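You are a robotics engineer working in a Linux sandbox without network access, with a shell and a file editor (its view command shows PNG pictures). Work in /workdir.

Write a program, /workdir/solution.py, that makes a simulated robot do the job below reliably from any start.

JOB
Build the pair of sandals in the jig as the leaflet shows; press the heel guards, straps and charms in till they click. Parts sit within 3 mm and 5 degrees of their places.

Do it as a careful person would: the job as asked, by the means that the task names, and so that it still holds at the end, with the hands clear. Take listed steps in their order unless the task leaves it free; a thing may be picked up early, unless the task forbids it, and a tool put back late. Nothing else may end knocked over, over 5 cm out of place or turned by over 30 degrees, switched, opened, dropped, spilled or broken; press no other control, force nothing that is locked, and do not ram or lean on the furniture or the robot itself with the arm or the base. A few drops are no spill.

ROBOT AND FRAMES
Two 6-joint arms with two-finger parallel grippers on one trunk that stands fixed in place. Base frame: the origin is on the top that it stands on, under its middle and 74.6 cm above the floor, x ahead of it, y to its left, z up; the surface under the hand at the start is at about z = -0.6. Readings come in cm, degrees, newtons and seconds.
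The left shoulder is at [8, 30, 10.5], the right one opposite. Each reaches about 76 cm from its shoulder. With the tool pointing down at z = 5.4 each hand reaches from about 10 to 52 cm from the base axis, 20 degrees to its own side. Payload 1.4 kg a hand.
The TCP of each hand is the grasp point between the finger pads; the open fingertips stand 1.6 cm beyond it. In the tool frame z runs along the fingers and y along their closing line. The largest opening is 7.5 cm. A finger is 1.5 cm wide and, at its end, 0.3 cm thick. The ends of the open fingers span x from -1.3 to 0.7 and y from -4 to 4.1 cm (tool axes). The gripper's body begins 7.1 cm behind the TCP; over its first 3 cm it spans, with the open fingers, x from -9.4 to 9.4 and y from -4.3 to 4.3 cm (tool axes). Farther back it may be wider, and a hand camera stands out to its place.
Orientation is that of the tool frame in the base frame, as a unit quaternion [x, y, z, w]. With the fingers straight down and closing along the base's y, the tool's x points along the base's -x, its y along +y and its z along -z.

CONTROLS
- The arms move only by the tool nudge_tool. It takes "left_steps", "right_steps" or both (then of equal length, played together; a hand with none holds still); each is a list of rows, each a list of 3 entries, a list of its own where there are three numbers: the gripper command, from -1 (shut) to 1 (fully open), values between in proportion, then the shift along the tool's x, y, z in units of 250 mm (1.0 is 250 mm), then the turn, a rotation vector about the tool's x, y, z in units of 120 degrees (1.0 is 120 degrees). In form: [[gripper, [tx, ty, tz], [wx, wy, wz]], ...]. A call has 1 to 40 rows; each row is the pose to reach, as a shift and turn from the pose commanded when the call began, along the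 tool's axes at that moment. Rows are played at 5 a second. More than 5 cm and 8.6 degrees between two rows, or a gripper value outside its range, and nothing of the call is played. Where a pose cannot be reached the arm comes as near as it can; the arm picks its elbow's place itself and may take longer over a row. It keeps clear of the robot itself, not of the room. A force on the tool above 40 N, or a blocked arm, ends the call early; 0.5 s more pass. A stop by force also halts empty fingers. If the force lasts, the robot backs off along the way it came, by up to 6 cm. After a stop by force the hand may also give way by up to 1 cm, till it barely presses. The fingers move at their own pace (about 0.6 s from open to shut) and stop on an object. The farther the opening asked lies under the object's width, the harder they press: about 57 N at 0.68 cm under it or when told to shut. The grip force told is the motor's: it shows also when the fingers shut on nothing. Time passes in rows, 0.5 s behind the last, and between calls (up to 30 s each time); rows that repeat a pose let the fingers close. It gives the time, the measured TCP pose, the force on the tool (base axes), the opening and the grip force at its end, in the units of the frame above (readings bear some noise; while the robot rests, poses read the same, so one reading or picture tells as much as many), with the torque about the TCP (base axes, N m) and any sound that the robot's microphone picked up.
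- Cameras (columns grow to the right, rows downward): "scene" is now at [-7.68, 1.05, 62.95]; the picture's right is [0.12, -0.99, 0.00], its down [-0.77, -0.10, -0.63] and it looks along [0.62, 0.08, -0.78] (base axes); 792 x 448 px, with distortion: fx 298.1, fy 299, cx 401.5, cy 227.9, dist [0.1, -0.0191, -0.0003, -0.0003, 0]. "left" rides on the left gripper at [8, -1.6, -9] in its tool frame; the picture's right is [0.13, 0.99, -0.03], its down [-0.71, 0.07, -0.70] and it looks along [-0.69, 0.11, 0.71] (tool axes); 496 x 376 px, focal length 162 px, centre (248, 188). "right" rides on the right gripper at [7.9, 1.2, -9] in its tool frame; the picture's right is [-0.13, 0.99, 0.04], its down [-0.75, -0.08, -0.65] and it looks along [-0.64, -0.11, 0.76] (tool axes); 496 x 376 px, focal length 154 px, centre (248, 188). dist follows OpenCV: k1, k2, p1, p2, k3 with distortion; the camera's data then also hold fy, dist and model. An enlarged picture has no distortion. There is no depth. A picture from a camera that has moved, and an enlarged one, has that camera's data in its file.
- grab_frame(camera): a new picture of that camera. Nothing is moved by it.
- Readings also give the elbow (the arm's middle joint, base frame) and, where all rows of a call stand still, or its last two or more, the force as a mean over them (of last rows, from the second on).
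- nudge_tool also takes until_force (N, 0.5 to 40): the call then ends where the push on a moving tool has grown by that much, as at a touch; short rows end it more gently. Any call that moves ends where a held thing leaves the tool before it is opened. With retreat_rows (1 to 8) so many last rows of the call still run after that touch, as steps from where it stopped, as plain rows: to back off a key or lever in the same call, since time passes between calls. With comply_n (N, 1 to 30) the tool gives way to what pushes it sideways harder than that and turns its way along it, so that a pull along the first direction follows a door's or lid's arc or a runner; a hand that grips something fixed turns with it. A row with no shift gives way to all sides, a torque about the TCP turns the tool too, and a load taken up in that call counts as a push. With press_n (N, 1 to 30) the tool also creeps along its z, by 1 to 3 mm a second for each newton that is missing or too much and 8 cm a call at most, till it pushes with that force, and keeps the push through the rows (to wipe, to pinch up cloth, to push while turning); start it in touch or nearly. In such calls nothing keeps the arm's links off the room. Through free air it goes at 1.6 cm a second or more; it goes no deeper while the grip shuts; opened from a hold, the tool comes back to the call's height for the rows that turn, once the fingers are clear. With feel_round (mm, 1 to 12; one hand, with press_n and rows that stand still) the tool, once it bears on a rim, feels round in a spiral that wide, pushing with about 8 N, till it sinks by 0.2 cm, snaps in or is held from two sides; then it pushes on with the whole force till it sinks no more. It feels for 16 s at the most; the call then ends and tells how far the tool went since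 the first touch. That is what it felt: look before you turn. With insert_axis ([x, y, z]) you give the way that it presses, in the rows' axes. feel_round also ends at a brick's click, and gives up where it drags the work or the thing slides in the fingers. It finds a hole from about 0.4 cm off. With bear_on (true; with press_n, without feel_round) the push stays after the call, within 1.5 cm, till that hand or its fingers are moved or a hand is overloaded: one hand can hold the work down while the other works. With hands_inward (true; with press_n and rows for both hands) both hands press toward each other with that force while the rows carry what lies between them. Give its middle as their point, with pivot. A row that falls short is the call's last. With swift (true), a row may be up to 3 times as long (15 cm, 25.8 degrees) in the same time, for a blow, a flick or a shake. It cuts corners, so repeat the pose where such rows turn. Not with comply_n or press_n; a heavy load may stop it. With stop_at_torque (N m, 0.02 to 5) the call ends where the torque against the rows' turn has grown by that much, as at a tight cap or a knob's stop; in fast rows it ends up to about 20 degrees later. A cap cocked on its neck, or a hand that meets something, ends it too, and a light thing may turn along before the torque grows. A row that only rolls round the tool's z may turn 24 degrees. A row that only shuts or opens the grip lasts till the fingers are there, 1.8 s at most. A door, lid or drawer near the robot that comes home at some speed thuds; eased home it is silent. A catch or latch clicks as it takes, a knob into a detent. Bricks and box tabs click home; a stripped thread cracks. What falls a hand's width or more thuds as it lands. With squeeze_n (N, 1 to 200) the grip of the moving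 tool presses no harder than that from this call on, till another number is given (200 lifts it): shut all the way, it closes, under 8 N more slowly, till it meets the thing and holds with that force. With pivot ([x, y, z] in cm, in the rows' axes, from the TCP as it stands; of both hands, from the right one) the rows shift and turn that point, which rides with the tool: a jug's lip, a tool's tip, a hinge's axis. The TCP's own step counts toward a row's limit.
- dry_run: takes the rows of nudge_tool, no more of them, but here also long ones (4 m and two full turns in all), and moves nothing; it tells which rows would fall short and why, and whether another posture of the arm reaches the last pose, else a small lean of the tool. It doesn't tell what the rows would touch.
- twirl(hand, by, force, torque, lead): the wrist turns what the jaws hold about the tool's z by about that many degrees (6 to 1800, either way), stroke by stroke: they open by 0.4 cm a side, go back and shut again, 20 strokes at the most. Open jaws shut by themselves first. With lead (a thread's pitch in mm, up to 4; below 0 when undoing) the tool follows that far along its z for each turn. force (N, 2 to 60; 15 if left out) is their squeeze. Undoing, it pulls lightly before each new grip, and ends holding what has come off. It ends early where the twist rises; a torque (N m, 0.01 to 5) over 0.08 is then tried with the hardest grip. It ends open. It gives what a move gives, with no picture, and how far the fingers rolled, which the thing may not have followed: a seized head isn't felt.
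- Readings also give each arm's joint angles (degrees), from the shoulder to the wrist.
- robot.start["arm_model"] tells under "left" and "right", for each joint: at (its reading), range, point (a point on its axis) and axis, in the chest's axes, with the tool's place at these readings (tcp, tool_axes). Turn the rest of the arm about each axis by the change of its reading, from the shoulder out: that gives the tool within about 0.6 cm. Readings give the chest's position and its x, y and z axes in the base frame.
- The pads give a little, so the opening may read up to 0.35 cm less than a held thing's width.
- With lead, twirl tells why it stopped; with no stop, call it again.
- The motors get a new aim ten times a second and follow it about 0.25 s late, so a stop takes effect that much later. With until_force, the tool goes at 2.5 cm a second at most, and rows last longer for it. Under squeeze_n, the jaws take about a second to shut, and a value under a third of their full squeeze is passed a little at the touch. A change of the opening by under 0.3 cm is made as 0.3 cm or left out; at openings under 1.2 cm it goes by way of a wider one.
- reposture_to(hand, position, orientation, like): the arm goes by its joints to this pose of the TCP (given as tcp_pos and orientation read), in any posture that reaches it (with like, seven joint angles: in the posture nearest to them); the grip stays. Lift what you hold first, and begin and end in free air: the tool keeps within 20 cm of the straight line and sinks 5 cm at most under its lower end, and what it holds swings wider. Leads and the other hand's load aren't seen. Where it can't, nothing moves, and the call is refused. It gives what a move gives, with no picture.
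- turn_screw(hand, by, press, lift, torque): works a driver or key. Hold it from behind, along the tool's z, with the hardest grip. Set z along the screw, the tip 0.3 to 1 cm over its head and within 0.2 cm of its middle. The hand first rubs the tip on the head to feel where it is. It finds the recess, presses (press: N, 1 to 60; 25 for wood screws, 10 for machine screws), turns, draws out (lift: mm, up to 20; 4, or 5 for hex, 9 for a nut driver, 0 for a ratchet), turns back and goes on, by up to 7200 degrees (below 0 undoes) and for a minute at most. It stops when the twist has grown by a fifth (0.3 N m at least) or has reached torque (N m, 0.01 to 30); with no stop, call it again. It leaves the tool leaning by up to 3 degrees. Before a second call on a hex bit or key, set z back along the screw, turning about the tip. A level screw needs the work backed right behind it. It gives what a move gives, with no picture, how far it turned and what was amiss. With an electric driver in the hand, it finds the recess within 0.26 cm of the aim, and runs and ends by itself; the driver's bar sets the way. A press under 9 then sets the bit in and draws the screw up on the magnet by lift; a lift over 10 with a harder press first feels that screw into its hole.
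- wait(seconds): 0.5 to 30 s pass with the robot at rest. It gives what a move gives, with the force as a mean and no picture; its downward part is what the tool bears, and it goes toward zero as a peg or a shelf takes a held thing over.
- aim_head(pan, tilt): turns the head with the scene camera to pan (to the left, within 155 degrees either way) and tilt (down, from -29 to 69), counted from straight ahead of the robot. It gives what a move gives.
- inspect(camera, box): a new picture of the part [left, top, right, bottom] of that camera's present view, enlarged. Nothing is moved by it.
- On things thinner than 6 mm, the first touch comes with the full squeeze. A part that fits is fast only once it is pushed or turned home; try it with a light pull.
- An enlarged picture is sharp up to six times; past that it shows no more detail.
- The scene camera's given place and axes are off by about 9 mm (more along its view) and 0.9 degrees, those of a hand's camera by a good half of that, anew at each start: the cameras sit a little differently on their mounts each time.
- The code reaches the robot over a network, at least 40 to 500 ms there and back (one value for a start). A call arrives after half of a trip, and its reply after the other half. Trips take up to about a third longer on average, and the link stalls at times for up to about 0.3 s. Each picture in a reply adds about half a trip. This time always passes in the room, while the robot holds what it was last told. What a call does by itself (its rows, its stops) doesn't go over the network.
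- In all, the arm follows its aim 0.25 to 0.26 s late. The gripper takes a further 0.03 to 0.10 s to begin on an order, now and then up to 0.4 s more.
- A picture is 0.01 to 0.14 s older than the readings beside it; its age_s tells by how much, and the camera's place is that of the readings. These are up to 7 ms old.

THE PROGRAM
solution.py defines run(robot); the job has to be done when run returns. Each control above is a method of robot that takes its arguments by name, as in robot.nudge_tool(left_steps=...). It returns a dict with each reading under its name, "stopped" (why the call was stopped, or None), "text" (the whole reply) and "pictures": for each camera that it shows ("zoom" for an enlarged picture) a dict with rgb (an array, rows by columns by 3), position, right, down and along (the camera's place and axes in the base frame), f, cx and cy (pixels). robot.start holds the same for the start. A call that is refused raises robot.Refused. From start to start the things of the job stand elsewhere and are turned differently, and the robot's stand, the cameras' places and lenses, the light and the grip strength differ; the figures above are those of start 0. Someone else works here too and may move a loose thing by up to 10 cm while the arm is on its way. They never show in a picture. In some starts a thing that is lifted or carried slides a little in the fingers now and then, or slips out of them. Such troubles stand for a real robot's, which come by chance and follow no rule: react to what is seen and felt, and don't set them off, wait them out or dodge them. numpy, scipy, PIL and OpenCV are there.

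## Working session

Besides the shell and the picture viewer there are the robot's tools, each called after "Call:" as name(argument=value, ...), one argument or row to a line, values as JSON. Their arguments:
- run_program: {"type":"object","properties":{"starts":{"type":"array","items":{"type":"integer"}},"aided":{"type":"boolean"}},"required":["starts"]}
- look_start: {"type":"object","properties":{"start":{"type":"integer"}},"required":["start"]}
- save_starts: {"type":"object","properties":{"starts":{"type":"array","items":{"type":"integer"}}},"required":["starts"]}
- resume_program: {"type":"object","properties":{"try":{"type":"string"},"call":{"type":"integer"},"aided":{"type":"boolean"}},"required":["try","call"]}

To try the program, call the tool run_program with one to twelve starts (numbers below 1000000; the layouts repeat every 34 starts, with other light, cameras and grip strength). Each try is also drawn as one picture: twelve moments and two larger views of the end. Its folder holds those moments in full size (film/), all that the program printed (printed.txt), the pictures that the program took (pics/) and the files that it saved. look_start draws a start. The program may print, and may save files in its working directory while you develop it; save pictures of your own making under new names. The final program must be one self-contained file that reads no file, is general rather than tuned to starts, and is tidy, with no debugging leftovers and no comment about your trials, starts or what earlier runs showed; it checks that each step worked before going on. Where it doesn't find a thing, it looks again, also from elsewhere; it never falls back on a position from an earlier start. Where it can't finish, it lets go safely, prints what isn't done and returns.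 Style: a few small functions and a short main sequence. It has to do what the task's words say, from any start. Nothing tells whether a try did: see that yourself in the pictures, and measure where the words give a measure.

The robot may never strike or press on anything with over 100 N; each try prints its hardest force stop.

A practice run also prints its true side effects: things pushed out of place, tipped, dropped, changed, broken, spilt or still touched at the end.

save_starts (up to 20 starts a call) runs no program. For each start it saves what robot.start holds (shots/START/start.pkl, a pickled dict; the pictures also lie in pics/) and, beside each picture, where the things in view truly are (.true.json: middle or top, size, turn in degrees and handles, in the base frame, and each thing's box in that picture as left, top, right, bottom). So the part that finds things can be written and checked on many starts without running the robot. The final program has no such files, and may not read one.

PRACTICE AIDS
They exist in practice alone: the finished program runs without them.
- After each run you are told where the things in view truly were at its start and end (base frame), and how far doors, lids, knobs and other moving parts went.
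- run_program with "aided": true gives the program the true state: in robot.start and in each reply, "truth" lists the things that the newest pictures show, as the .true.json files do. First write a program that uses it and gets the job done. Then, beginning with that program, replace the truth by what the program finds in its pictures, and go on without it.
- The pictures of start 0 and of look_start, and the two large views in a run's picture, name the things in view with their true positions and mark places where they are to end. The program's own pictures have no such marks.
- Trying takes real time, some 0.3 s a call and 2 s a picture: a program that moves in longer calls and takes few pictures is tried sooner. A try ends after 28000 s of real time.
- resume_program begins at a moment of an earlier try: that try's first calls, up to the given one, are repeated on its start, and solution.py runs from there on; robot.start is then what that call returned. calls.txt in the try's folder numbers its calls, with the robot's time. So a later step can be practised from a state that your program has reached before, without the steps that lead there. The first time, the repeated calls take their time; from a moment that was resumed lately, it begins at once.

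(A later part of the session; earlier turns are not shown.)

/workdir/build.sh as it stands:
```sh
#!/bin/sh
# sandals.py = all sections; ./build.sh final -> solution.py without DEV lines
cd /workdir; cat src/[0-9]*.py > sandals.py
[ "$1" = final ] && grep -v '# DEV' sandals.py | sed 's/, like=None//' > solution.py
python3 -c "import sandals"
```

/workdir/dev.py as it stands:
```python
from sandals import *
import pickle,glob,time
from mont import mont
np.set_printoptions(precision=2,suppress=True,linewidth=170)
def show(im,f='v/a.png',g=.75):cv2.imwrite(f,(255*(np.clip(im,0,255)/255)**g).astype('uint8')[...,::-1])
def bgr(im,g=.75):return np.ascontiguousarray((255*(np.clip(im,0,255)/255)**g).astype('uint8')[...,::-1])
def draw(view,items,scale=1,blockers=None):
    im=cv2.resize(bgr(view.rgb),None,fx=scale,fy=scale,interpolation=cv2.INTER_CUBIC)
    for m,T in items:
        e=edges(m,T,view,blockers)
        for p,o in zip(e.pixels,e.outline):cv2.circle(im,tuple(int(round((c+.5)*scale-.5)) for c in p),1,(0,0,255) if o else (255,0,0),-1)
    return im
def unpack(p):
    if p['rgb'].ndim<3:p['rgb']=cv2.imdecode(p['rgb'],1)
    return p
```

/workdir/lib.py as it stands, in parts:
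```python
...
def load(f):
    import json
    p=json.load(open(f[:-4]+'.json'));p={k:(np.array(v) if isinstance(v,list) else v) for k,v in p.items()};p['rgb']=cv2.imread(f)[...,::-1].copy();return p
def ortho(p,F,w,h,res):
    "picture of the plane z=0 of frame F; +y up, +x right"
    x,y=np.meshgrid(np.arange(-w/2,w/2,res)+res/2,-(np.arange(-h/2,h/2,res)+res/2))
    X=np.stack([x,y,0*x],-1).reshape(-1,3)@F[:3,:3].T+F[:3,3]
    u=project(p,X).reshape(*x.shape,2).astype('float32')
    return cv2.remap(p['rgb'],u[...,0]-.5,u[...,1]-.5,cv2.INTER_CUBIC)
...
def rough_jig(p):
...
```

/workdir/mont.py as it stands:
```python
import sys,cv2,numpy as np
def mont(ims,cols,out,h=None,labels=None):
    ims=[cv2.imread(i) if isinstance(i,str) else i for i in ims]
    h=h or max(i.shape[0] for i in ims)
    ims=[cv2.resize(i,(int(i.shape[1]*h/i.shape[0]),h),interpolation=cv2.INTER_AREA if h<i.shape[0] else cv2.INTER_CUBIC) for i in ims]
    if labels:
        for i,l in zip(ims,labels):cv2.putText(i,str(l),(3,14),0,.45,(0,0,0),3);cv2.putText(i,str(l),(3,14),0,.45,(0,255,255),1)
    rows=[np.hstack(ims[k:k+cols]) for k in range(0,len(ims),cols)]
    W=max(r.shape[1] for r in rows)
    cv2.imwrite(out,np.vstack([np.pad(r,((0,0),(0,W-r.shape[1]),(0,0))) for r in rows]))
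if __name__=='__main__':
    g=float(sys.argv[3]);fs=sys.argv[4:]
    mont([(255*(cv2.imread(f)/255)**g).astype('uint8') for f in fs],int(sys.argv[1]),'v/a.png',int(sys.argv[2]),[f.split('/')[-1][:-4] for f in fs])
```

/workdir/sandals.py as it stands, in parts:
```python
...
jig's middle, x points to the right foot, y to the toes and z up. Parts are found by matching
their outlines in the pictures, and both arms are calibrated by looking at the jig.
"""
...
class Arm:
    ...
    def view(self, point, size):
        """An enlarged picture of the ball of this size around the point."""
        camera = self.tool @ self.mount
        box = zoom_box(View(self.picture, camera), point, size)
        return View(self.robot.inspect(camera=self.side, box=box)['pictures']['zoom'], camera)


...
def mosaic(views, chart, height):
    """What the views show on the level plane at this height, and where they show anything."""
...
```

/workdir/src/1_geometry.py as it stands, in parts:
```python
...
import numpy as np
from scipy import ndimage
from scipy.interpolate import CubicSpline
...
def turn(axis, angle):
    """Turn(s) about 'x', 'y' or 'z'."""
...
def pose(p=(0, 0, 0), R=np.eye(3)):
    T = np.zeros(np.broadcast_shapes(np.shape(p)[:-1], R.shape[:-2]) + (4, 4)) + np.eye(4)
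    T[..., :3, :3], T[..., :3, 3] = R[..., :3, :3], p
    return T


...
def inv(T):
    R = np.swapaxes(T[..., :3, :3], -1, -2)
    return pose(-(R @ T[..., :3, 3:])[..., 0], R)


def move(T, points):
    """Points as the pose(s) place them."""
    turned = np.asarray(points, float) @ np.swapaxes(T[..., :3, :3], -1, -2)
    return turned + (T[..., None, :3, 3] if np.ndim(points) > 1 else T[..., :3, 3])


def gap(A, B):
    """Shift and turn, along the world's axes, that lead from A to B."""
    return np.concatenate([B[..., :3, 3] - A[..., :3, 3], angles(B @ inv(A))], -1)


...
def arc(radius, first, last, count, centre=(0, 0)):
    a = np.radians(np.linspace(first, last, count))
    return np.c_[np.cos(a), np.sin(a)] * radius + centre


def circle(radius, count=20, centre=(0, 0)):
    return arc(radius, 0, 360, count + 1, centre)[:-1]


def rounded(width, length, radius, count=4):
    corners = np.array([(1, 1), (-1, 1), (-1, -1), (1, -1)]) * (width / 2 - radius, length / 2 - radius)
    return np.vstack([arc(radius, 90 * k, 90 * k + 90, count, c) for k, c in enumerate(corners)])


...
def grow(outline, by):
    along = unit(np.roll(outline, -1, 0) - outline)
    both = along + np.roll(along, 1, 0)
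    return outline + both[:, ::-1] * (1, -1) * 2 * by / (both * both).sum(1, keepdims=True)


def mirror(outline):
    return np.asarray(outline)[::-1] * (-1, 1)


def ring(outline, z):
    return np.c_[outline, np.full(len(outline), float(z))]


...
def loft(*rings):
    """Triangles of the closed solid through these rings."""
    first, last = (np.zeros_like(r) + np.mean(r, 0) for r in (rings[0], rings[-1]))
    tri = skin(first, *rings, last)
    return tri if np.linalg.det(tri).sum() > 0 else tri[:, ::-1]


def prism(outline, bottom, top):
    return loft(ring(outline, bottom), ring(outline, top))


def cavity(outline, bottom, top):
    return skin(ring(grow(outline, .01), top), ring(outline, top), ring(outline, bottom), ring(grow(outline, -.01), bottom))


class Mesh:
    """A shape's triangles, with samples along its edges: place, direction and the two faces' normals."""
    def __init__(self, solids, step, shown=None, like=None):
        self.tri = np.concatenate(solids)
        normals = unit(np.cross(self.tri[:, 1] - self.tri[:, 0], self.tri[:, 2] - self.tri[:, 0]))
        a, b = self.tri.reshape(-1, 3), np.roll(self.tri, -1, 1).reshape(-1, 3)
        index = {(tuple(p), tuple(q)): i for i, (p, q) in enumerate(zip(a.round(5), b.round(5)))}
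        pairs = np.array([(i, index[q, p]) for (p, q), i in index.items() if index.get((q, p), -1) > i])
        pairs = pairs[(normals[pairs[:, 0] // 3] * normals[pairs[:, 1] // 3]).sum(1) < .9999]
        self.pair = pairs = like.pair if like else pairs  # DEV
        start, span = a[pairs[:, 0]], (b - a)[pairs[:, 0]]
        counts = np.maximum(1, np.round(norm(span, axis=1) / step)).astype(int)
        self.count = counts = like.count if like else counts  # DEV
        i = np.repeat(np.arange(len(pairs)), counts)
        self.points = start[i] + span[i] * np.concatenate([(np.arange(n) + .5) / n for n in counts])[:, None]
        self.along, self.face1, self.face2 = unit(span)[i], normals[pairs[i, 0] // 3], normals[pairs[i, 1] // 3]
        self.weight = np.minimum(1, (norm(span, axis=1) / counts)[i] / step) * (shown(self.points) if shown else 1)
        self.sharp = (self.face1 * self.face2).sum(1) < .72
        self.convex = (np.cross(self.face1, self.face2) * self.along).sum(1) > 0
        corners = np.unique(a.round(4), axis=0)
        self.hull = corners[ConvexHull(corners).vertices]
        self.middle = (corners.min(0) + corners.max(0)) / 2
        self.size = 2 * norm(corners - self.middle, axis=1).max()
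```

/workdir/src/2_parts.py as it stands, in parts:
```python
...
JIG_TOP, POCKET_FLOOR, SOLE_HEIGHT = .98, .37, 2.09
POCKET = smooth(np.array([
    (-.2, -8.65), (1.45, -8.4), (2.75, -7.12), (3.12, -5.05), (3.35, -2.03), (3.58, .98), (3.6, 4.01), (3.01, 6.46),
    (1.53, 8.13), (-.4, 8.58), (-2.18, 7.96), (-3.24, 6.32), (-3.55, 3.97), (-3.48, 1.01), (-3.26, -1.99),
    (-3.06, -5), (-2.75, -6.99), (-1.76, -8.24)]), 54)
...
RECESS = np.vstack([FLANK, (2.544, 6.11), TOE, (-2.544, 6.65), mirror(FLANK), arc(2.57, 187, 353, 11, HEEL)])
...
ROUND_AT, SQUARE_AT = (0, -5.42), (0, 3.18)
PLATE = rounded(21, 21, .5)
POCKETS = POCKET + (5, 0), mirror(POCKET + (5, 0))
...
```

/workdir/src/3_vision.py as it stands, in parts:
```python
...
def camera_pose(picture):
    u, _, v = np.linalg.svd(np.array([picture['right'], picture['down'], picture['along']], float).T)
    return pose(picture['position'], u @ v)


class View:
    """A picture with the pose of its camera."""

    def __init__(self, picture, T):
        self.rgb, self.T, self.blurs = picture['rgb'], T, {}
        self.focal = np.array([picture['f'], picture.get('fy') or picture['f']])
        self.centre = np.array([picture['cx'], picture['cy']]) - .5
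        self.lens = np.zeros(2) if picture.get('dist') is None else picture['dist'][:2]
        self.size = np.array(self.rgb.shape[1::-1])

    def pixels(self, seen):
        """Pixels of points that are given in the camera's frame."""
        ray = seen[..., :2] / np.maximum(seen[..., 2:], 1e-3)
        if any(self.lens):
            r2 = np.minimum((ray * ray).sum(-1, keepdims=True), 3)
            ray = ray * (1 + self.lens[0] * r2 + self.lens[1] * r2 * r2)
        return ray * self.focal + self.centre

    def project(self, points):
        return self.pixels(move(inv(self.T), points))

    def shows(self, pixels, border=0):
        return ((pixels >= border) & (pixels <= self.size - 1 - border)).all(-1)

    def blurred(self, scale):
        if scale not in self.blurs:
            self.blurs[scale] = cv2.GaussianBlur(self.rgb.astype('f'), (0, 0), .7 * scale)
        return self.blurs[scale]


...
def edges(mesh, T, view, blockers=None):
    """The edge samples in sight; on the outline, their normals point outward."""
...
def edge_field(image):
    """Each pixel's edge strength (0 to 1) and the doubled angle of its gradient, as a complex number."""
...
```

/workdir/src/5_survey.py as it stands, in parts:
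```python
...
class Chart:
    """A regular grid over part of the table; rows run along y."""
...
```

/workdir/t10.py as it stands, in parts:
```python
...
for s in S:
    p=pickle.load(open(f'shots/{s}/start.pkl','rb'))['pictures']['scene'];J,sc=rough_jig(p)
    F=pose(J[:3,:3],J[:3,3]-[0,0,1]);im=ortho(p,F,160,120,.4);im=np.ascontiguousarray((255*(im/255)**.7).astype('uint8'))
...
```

View /workdir/v/a.png

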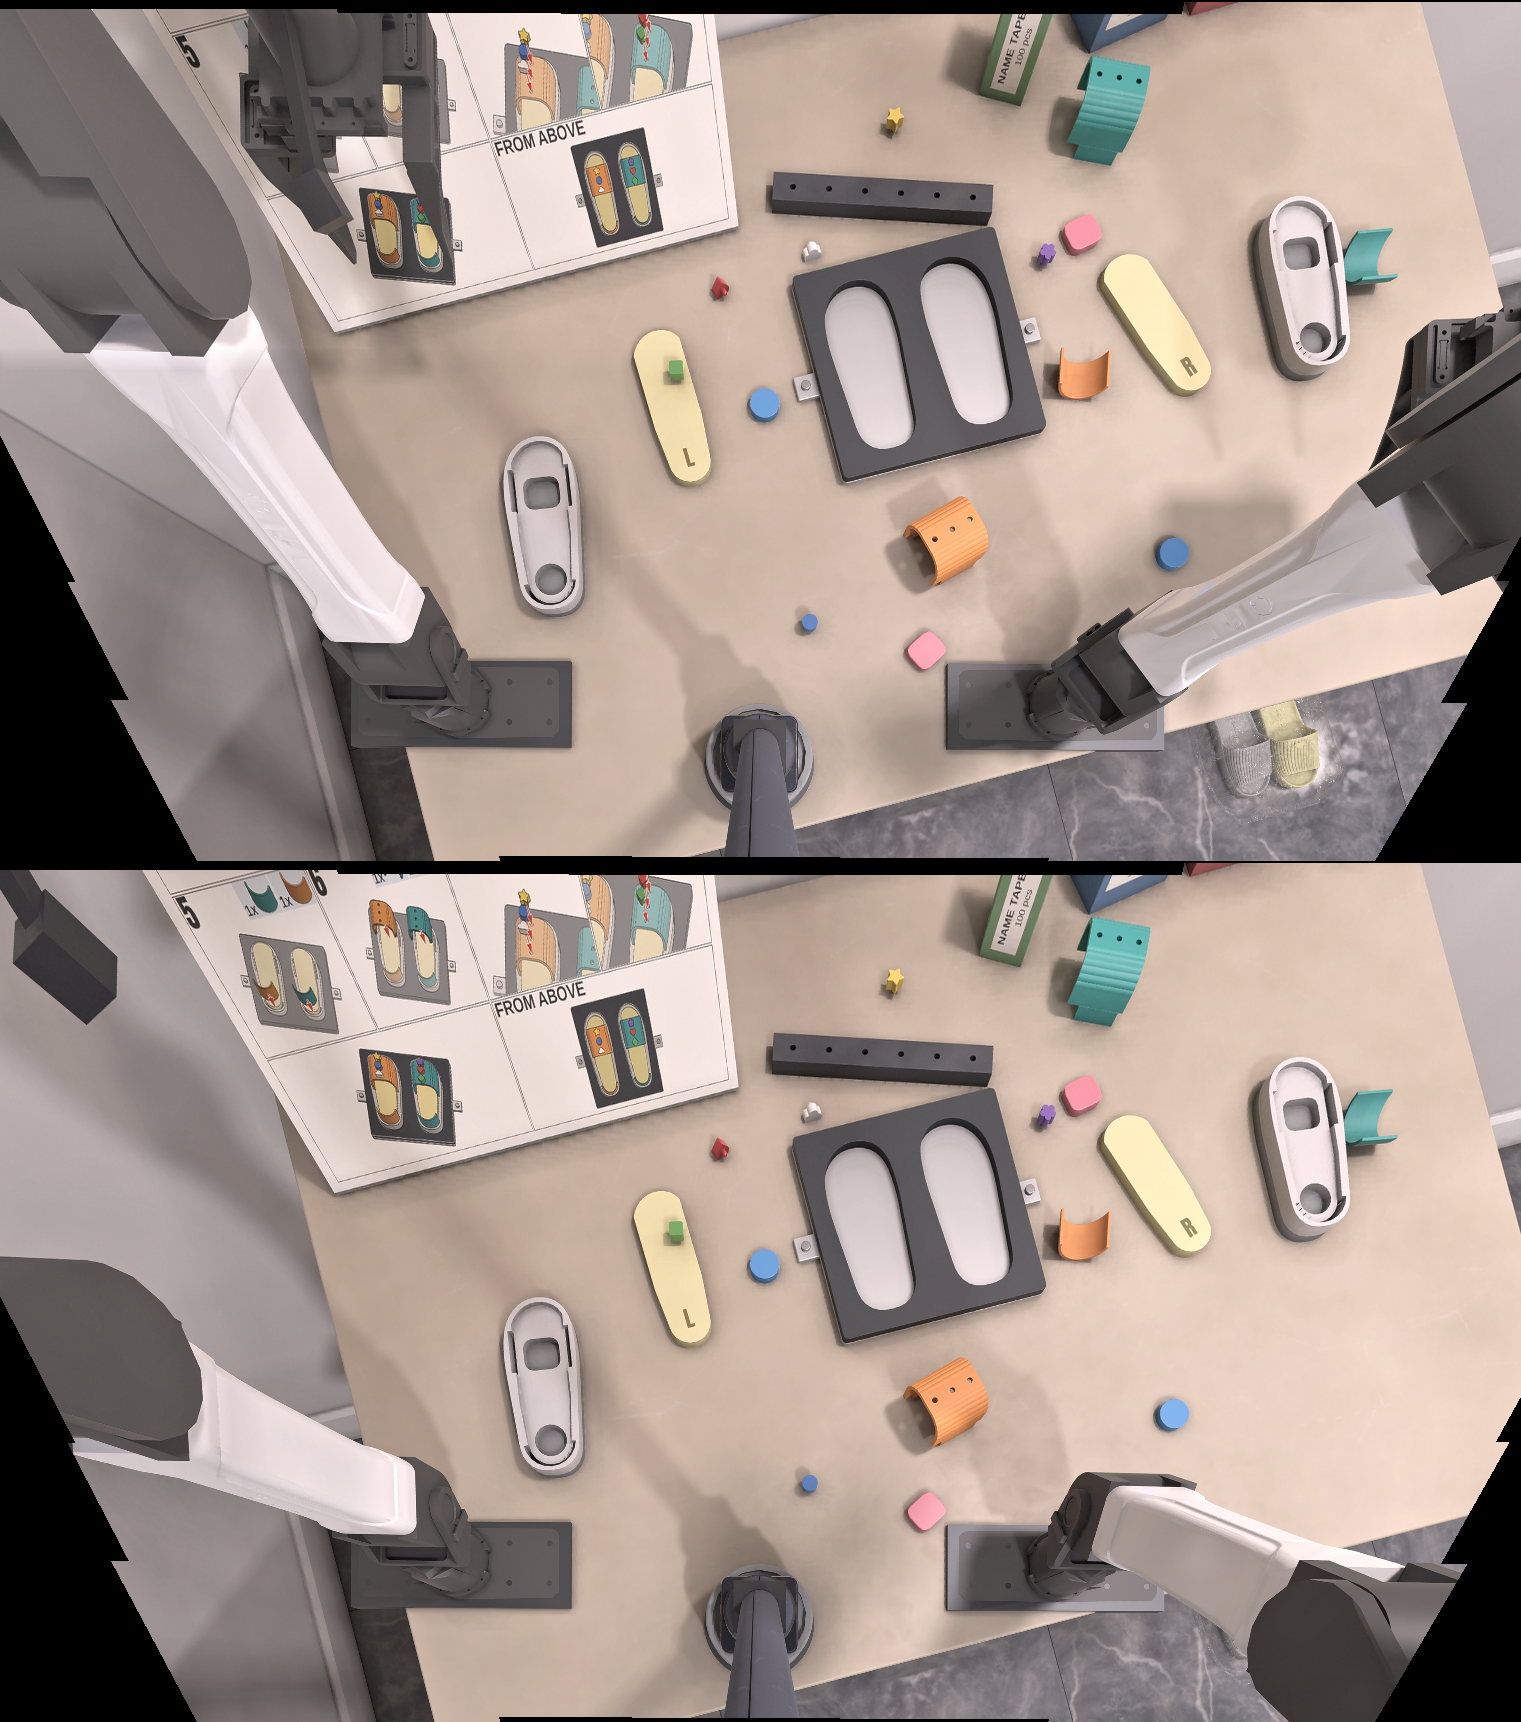

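```bash
cd /workdir
cat > t13.py <<'E'
from dev import *
import json,collections,lib
C=collections.defaultdict(list)
def hs(c):
    c=np.log(c+4);a,b=c[0]-(c[1]+c[2])/2,(c[1]-c[2])*.866;return np.degrees(np.arctan2(b,a)),np.hypot(a,b),np.exp(c.max())
for s in range(34):
    p=pickle.load(open(f'shots/{s}/start.pkl','rb'))['pictures']['scene'];J,sc=lib.rough_jig(p)
    if sc<.6:continue
    im=lib.ortho(p,J,20,20,.5).astype('f');wh=np.median(np.r_[im[12:28,8:12],im[12:28,28:32]].reshape(-1,3),0);rgb=p['rgb']/wh*150
    C['white'].append(hs(wh));C['jig'].append(hs(np.median(im[4:36,19:21].reshape(-1,3),0)/wh*150))
    C['table'].append(hs(np.median(lib.ortho(p,J,60,50,1).reshape(-1,3),0)/wh*150))
    for t in json.load(open(f'shots/{s}/pics/000_scene.true.json'))['things']:
        if 'box' not in t:continue
        l,tp,r,b=t['box'];x,y=(l+r)//2,(tp+b)//2;k=1 if r-l<16 else 2
        C[' '.join(t['name'].replace('left-foot','').replace('right-foot','').split()[:2])].append(hs(np.median(rgb[y-k:y+k+1,x-k:x+k+1].reshape(-1,3),0)))
for k,v in C.items():
    v=np.array(v);h=v[:,0];m=np.degrees(np.angle(np.exp(1j*np.radians(h)).sum()));h=(h-m+180)%360-180+m
    print('%-16s'%k,len(v),'hue',np.percentile(h,[5,20,50,80,95]).round(),'sat',np.percentile(v[:,1],[5,20,50,80,95]),'val',np.percentile(v[:,2],[5,50,95]).round())
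E
python3 t13.py
```

```text
white            33 hue [-154.  -91.   -0.   43.  109.] sat [0.02 0.04 0.07 0.1  0.14] val [122. 150. 186.]
jig              33 hue [-149. -144. -139. -133. -124.] sat [0.07 0.08 0.1  0.11 0.13] val [50. 58. 62.]
table            33 hue [21. 33. 42. 47. 52.] sat [0.12 0.15 0.18 0.24 0.28] val [122. 140. 174.]
sandal sole      61 hue [-180. -149.  -73.   15.   68.] sat [0.   0.01 0.01 0.02 0.04] val [ 90. 174. 227.]
round heel       64 hue [-160. -158. -157. -154. -152.] sat [0.7  0.78 0.84 0.91 0.99] val [129. 195. 239.]
square toe       64 hue [-25. -20. -15.  -9.  -6.] sat [0.45 0.5  0.54 0.59 0.64] val [142. 203. 238.]
footbed          64 hue [48. 49. 52. 54. 56.] sat [0.28 0.33 0.37 0.42 0.48] val [152. 207. 266.]
orange heel      32 hue [27. 27. 30. 37. 40.] sat [0.73 0.8  0.9  1.07 1.27] val [154. 195. 236.]
orange sandal    33 hue [27. 30. 32. 38. 41.] sat [0.64 0.81 0.91 1.13 1.22] val [106. 199. 255.]
yellow star      33 hue [49. 51. 53. 54. 54.] sat [0.65 0.82 0.91 1.04 1.19] val [141. 200. 244.]
blue ball        32 hue [-152. -151. -149. -147. -144.] sat [0.64 0.68 0.79 0.92 1.01] val [110. 150. 189.]
white cloud      30 hue [-49.  43.  51.  80. 188.] sat [0.01 0.01 0.03 0.05 0.09] val [107. 167. 225.]
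teal heel        33 hue [175. 176. 178. 182. 183.] sat [0.54 0.64 0.81 0.99 1.11] val [101. 126. 155.]
teal sandal      33 hue [175. 176. 178. 181. 183.] sat [0.65 0.77 0.84 0.94 1.02] val [ 92. 127. 177.]
purple flower    31 hue [-94. -91. -88. -86. -83.] sat [0.4  0.45 0.5  0.57 0.61] val [ 98. 131. 160.]
red heart        5 hue [-8. -0.  2.  7. 13.] sat [0.77 0.77 0.82 1.2  1.41] val [ 74. 132. 161.]
```

```bash
cd /workdir && cat >> src/2_parts.py <<'E'
SOLE = grow(POCKET, -.09)
BED_HEIGHT, CUSHION_HEIGHT, GUARD_HEIGHT, STRAP_HEIGHT, HEAD, PEG = .88, .8, 3.6, 4.6, .8, .6
ROUND, SQUARE = circle(1.5), rounded(3.4, 3, .8)
RACK = rounded(21.5, 2.4, .05, 2)


def sole_mesh(flip):
    return Mesh([prism(flip(SOLE), -SOLE_HEIGHT, 0), cavity(flip(RECESS), -.5, 0),
                 cavity(circle(1.57, 20, ROUND_AT), -1.28, -.5), cavity(rounded(3.54, 3.13, .865) + SQUARE_AT, -1.28, -.5)], .3)


def guard_mesh():
    section = np.array([(2.25, GUARD_HEIGHT), (2.54, GUARD_HEIGHT), (2.54, 0), (2.25, 0)])
    return Mesh([loft(*[np.c_[np.outer(section[:, 0], way), section[:, 1]] for way in arc(1, 191, 349, 13)])], .15)


def strap_mesh():
    ways = np.vstack([(1, 0), arc(1, 0, 90, 7)])
    half = np.vstack([(2.92, 1), ways[1:] * (2.04, 1.9) + (.88, 2.7)])
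    outer = np.vstack([half, mirror(half)])
    inner = outer - .37 * np.vstack([ways, mirror(ways)])
    band = loft(*[np.array([(o[0], -2.8, o[1]), (o[0], 2.8, o[1]), (i[0], 2.8, i[1]), (i[0], -2.8, i[1])]) for o, i in zip(outer, inner)])
    tabs = [prism(rounded(.3, 3.98, .01, 2) + (x, .4), 0, 1.001) for x in (-2.765, 2.765)]
    holes = [cavity(circle(.27, 12, (0, y)), STRAP_HEIGHT - .37, STRAP_HEIGHT) for y in (-1.9, 0, 1.9)]
    return Mesh([band, *tabs, *holes], .2, lambda p: abs(p[:, 2] - 1.001) > 1e-4)


def charm_mesh(outline):
    peg = loft(ring(circle(.15, 12), -PEG), ring(circle(.25, 12), .2 - PEG), ring(circle(.25, 12), .001))
    return Mesh([prism(outline, 0, HEAD), peg], .08)


def both_halves(half):
    """A closed outline from its right half, which runs from the heel end to the toe end."""
    return np.vstack([half, mirror(half[1:-1])])


def five_times(half):
    """A five-fold outline from half a sector, which runs from a notch to the point at the toe end."""
    sector = np.vstack([half, mirror(half[1:-1])])
    return np.vstack([sector @ turn('z', 72 * k)[:2, :2].T for k in range(5)])


CHARMS = {
    'cloud': both_halves(np.array([(0, -.45), (.6, -.45), (.82, -.34), (.9, -.12), (.8, .12), (.62, .2), (.45, .22), (.36, .48), (.2, .61), (0, .65)])),
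    'ball': circle(.8),
    'star': five_times(np.array([(.3, .41), (.08, .85), (0, .9)])),
    'diamond': rounded(1.35, 1.35, .2) @ turn('z', 45)[:2, :2],
    'heart': both_halves(np.array([(0, -.72), (.08, -.68), (.7, 0), (.8, .27), (.7, .55), (.4, .7), (.16, .63), (0, .5)])),
    'flower': five_times(np.array([(.33, .46), (.26, .65), (.14, .75), (0, .78)]))}
E
cat >> src/3_vision.py <<'E'


# Hue (degrees), its tolerance and the range of saturation, after white balance
COLOURS = {'blue': (-153, 20, .3, 9), 'pink': (-15, 16, .25, .8), 'cream': (53, 14, .27, .62), 'orange': (32, 13, .5, 9),
           'teal': (178, 18, .3, 9), 'yellow': (53, 12, .58, 9), 'green': (115, 25, .3, 9), 'red': (2, 15, .5, 9),
           'purple': (-88, 25, .22, 9), 'white': (0, 999, -1, .09)}


def chroma(balanced):
    """Colour as a complex number: its angle is the hue, its length the saturation."""
    red, green, blue = np.moveaxis(np.log(balanced + .03), -1, 0)
    return red - (green + blue) / 2 + .866j * (green - blue)


def tint(balanced, colour):
    """How much each pixel looks like this colour, from 0 to 1."""
    hue, tolerance, least, most = COLOURS[colour]
    c = chroma(balanced)
    off = np.degrees(np.angle(c * np.exp(-1j * np.radians(hue)).astype('F')))
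    inside = np.minimum(abs(c) - least, most - abs(c)) / .1 + .5
    bright = (balanced.max(-1) - (.5 if colour == 'white' else .08)) / .15
    return (np.exp(-(off / tolerance) ** 4) * inside.clip(0, 1) * bright.clip(0, 1)).astype('f')


def evidence(image, white, colour, border):
    """Maps of how well an outline (16 directions) or a crease (8) would lie on each pixel."""
    image = cv2.GaussianBlur(image.astype('f'), (0, 0), .6)
    field, shade = edge_field(image), tint(image / white.astype('f'), colour) if colour else None
    ways = np.exp(2j * np.pi * np.arange(16) / 16).astype('F')
    creases = [abs(field) * ((field / (abs(field) + 1e-6) / way ** 2).real.clip(0, 1)) ** 2 for way in ways[:8]]
    outlines = []
    for k, way in enumerate(ways):
        inside, outside = (ndimage.shift(shade, (step * way.imag, step * way.real), order=1) for step in (1.8, -1.8)) if colour else (.3, 0)
        outlines.append(creases[k % 8] + inside * (1 - outside) - .6)
    maps = [cv2.GaussianBlur(m.astype('f'), (0, 0), .8) for m in outlines + [.6 * (c - .2) for c in creases]]
    return np.pad(maps, ((0, 0), (border, border), (border, border)))


def search(mesh, poses, view, reach, colour=None, blockers=None, detail=50):
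    """Slides each pose across the view, by up to `reach` cm, to where it matches best: scores and poses."""
    depth = move(inv(view.T), move(poses[0], mesh.middle))[2]
    scale = min(1., detail * depth / (mesh.size * view.focal[0]))
    per_cm = scale * view.focal[0] / depth
    r = int(reach * per_cm) + 1
    small = cv2.resize(view.rgb, None, fx=scale, fy=scale, interpolation=cv2.INTER_AREA)
    windows = np.lib.stride_tricks.sliding_window_view(evidence(small, view.white, colour, r + 1), (2 * r + 1,) * 2, (1, 2))
    scores, slid = [], []
    for T in poses:
        found = edges(mesh, T, view, blockers)
        x, y = ((found.pixels + .5) * scale + .5).round().astype(int).T
        way = np.round(np.arctan2(*found.normals.T[::-1]) * 8 / np.pi).astype(int)
        total = np.tensordot(found.weight.astype('f'), windows[np.where(found.outline, way % 16, 16 + way % 8), y, x], 1)
        dy, dx = np.unravel_index(total.argmax(), total.shape)
        scores.append(total.max() * mesh.step / (3 * mesh.size))
        slid.append(pose(view.T[:3, :2] @ (dx - r, dy - r) / per_cm) @ T)
    return np.array(scores), np.array(slid)
E
python3 - <<'E'
s=open('/workdir/src/3_vision.py').read()
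s=s.replace('''    """A picture with the pose of its camera."""

    def __init__(self, picture, T):
        self.rgb, self.T, self.blurs = picture['rgb'], T, {}''','''    """A picture with the pose of its camera, and how light grey looks to that camera."""

    def __init__(self, picture, T, white=np.full(3, 150.)):
        self.rgb, self.T, self.white, self.blurs = picture['rgb'], T, white, {}''')
open('/workdir/src/3_vision.py','w').write(s)
s=open('/workdir/src/1_geometry.py').read()
s=s.replace("self.tri = np.concatenate(solids)","self.tri, self.step = np.concatenate(solids), step").replace("from scipy import ndimage","from scipy import fft, ndimage")
open('/workdir/src/1_geometry.py','w').write(s)
E
cat >> src/5_survey.py <<'E'


def match_outlines(views, chart, height, outlines, turns, colour=None):
    """For each cell: how well level outlines at this height, centred there, lie on edges, and at which turn."""
    image, shown = mosaic(views, chart, height)
    field = edge_field(cv2.GaussianBlur(image, (0, 0), .6)) * ndimage.binary_erosion(shown, iterations=3)
    shape = [fft.next_fast_len(n + int(16 / chart.step)) for n in chart.shape]
    spectrum = fft.fft2(ndimage.gaussian_filter(field, .8).astype('F'), shape)
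    corners = [o @ (1, 1j) for o in outlines]
    sides = [(a, b - a, int(abs(b - a) / chart.step * 2) + 1) for c in corners for a, b in zip(c, np.roll(c, -1))]
    samples = np.concatenate([a + span * (np.arange(n) + .5) / n for a, span, n in sides]) / chart.step
    normals = np.concatenate([np.full(n, -span ** 2 / abs(span) / n) for _, span, n in sides])
    best, best_turn = np.full(chart.shape, -1, 'f'), np.zeros(chart.shape, 'f')
    for angle in turns:
        way, template = np.exp(1j * np.radians(angle)), np.zeros(shape, 'F')
        at = samples * way
        np.add.at(template, (at.imag.round().astype(int), at.real.round().astype(int)), normals * way ** 2 / abs(normals).sum())
        score = fft.ifft2(spectrum * fft.fft2(template).conj()).real[:chart.shape[0], :chart.shape[1]]
        best_turn[score > best] = angle
        best = np.maximum(best, score)
    return best, best_turn


def peaks(chart, height, score, turns, count, apart):
    """The best matches that lie this far apart, as (score, pose)."""
    score, found = score.copy(), []
    for _ in range(count):
        y, x = np.unravel_index(score.argmax(), score.shape)
        found.append((score[y, x], pose((*(chart.low + chart.step * np.array([x, y])), height)) @ turn('z', turns[y, x])))
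        cv2.circle(score, (int(x), int(y)), int(apart / chart.step), -1, -1)
    return found


def find_jig(view):
    """The jig's pose in the frame that the view's camera is given in."""
    chart = Chart((10, -50), (66, 50), .35)
    matches = match_outlines([view], chart, .5, [PLATE, *POCKETS], np.arange(-150, -29, 3))
    score, T = peaks(chart, .5 - JIG_TOP, *matches, 1, 1)[0]
    return T, score
E
./build.sh; cat > t13.py <<'E'
from dev import *
import lib
for s in range(34):
    p=pickle.load(open(f'shots/{s}/start.pkl','rb'))['pictures']['scene'];J,sc=lib.rough_jig(p);t0=time.time()
    T,s2=find_jig(View(p,camera_pose(p)));g=gap(J,T);print(s,'%.2f %.2f'%(sc,s2),g[[0,1,5]].round(1),end=' | ')
print(time.time()-t0)
E
python3 t13.py
```

```text
0 0.78 0.80 [0.2 0.1 0. ] | 1 0.80 0.79 [-0.1 -0.2  3. ] | 2 0.84 0.82 [0.2 0.3 0. ] | 3 0.77 0.77 [ 0.3  0.1 -0. ] | 4 0.77 0.84 [ 0.2  0.  -0. ] | 5 0.63 0.76 [ 0.2  0.4 -0. ] | 6 0.80 0.82 [ 0.1 -0.  -0. ] | 7 0.79 0.76 [ 0.6  0.2 -0. ] | 8 0.76 0.81 [ 0.2 -0.   0. ] | 9 0.87 0.82 [ 0.3 -0.1 -0. ] | 10 0.39 0.57 [-2.2  9.5 -3. ] | 11 0.78 0.80 [ 0.4 -0.1  0. ] | 12 0.79 0.78 [ 0.2  0.2 -0. ] | 13 0.73 0.73 [ 0.2  0.2 -3. ] | 14 0.80 0.82 [ 0.2 -0.1  0. ] | 15 0.79 0.84 [-0.  0. -0.] | 16 0.77 0.80 [-0.1  0.4  0. ] | 17 0.80 0.87 [ 0.3 -0.3  0. ] | 18 0.79 0.84 [ 0.3 -0.   0. ] | 19 0.74 0.78 [ 0.1  0.1 -0. ] | 20 0.75 0.83 [-0.1  0.2 -0. ] | 21 0.74 0.77 [-0.2  0.  -0. ] | 22 0.75 0.79 [ 0.4  0.1 -0. ] | 23 0.72 0.77 [-0.1 -0.4  3. ] | 24 0.74 0.81 [0.2 0.2 0. ] | 25 0.81 0.82 [ 0.1  0.2 -0. ] | 26 0.74 0.84 [0.  0.1 0. ] | 27 0.77 0.75 [ 0.2 -0.2 -0. ] | 28 0.76 0.85 [ 0.1 -0.1 -0. ] | 29 0.66 0.70 [0.1 0.1 0. ] | 30 0.74 0.79 [0. 0. 0.] | 31 0.81 0.79 [0.3 0.1 0. ] | 32 0.74 0.80 [-0.  -0.1  0. ] | 33 0.74 0.74 [0.1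 0.1 0. ] | 0.0488893985748291
```

```bash
cd /workdir && ls && cat build.sh && wc -l src/*.py
```

```text
__pycache__
build.sh
dev.py
jigfit.pkl
jigfit2.pkl
lib.py
models.py
mont.py
old
old_collect.py
pics
runs
sandals.py
shots
solution.py
src
start0
t1.py
t10.py
t11.py
t12.py
t13.py
t2.py
t3.py
t4.py
t5.py
t6.py
t7.py
t8.py
t9.py
v
vis.py
#!/bin/sh
# sandals.py = all sections; ./build.sh final -> solution.py without DEV lines
cd /workdir; cat src/[0-9]*.py > sandals.py
[ "$1" = final ] && grep -v '# DEV' sandals.py | sed 's/, like=None//' > solution.py
python3 -c "import sandals"
  178 src/1_geometry.py
   70 src/2_parts.py
  181 src/3_vision.py
  164 src/4_arm.py
   81 src/5_survey.py
  674 total
```

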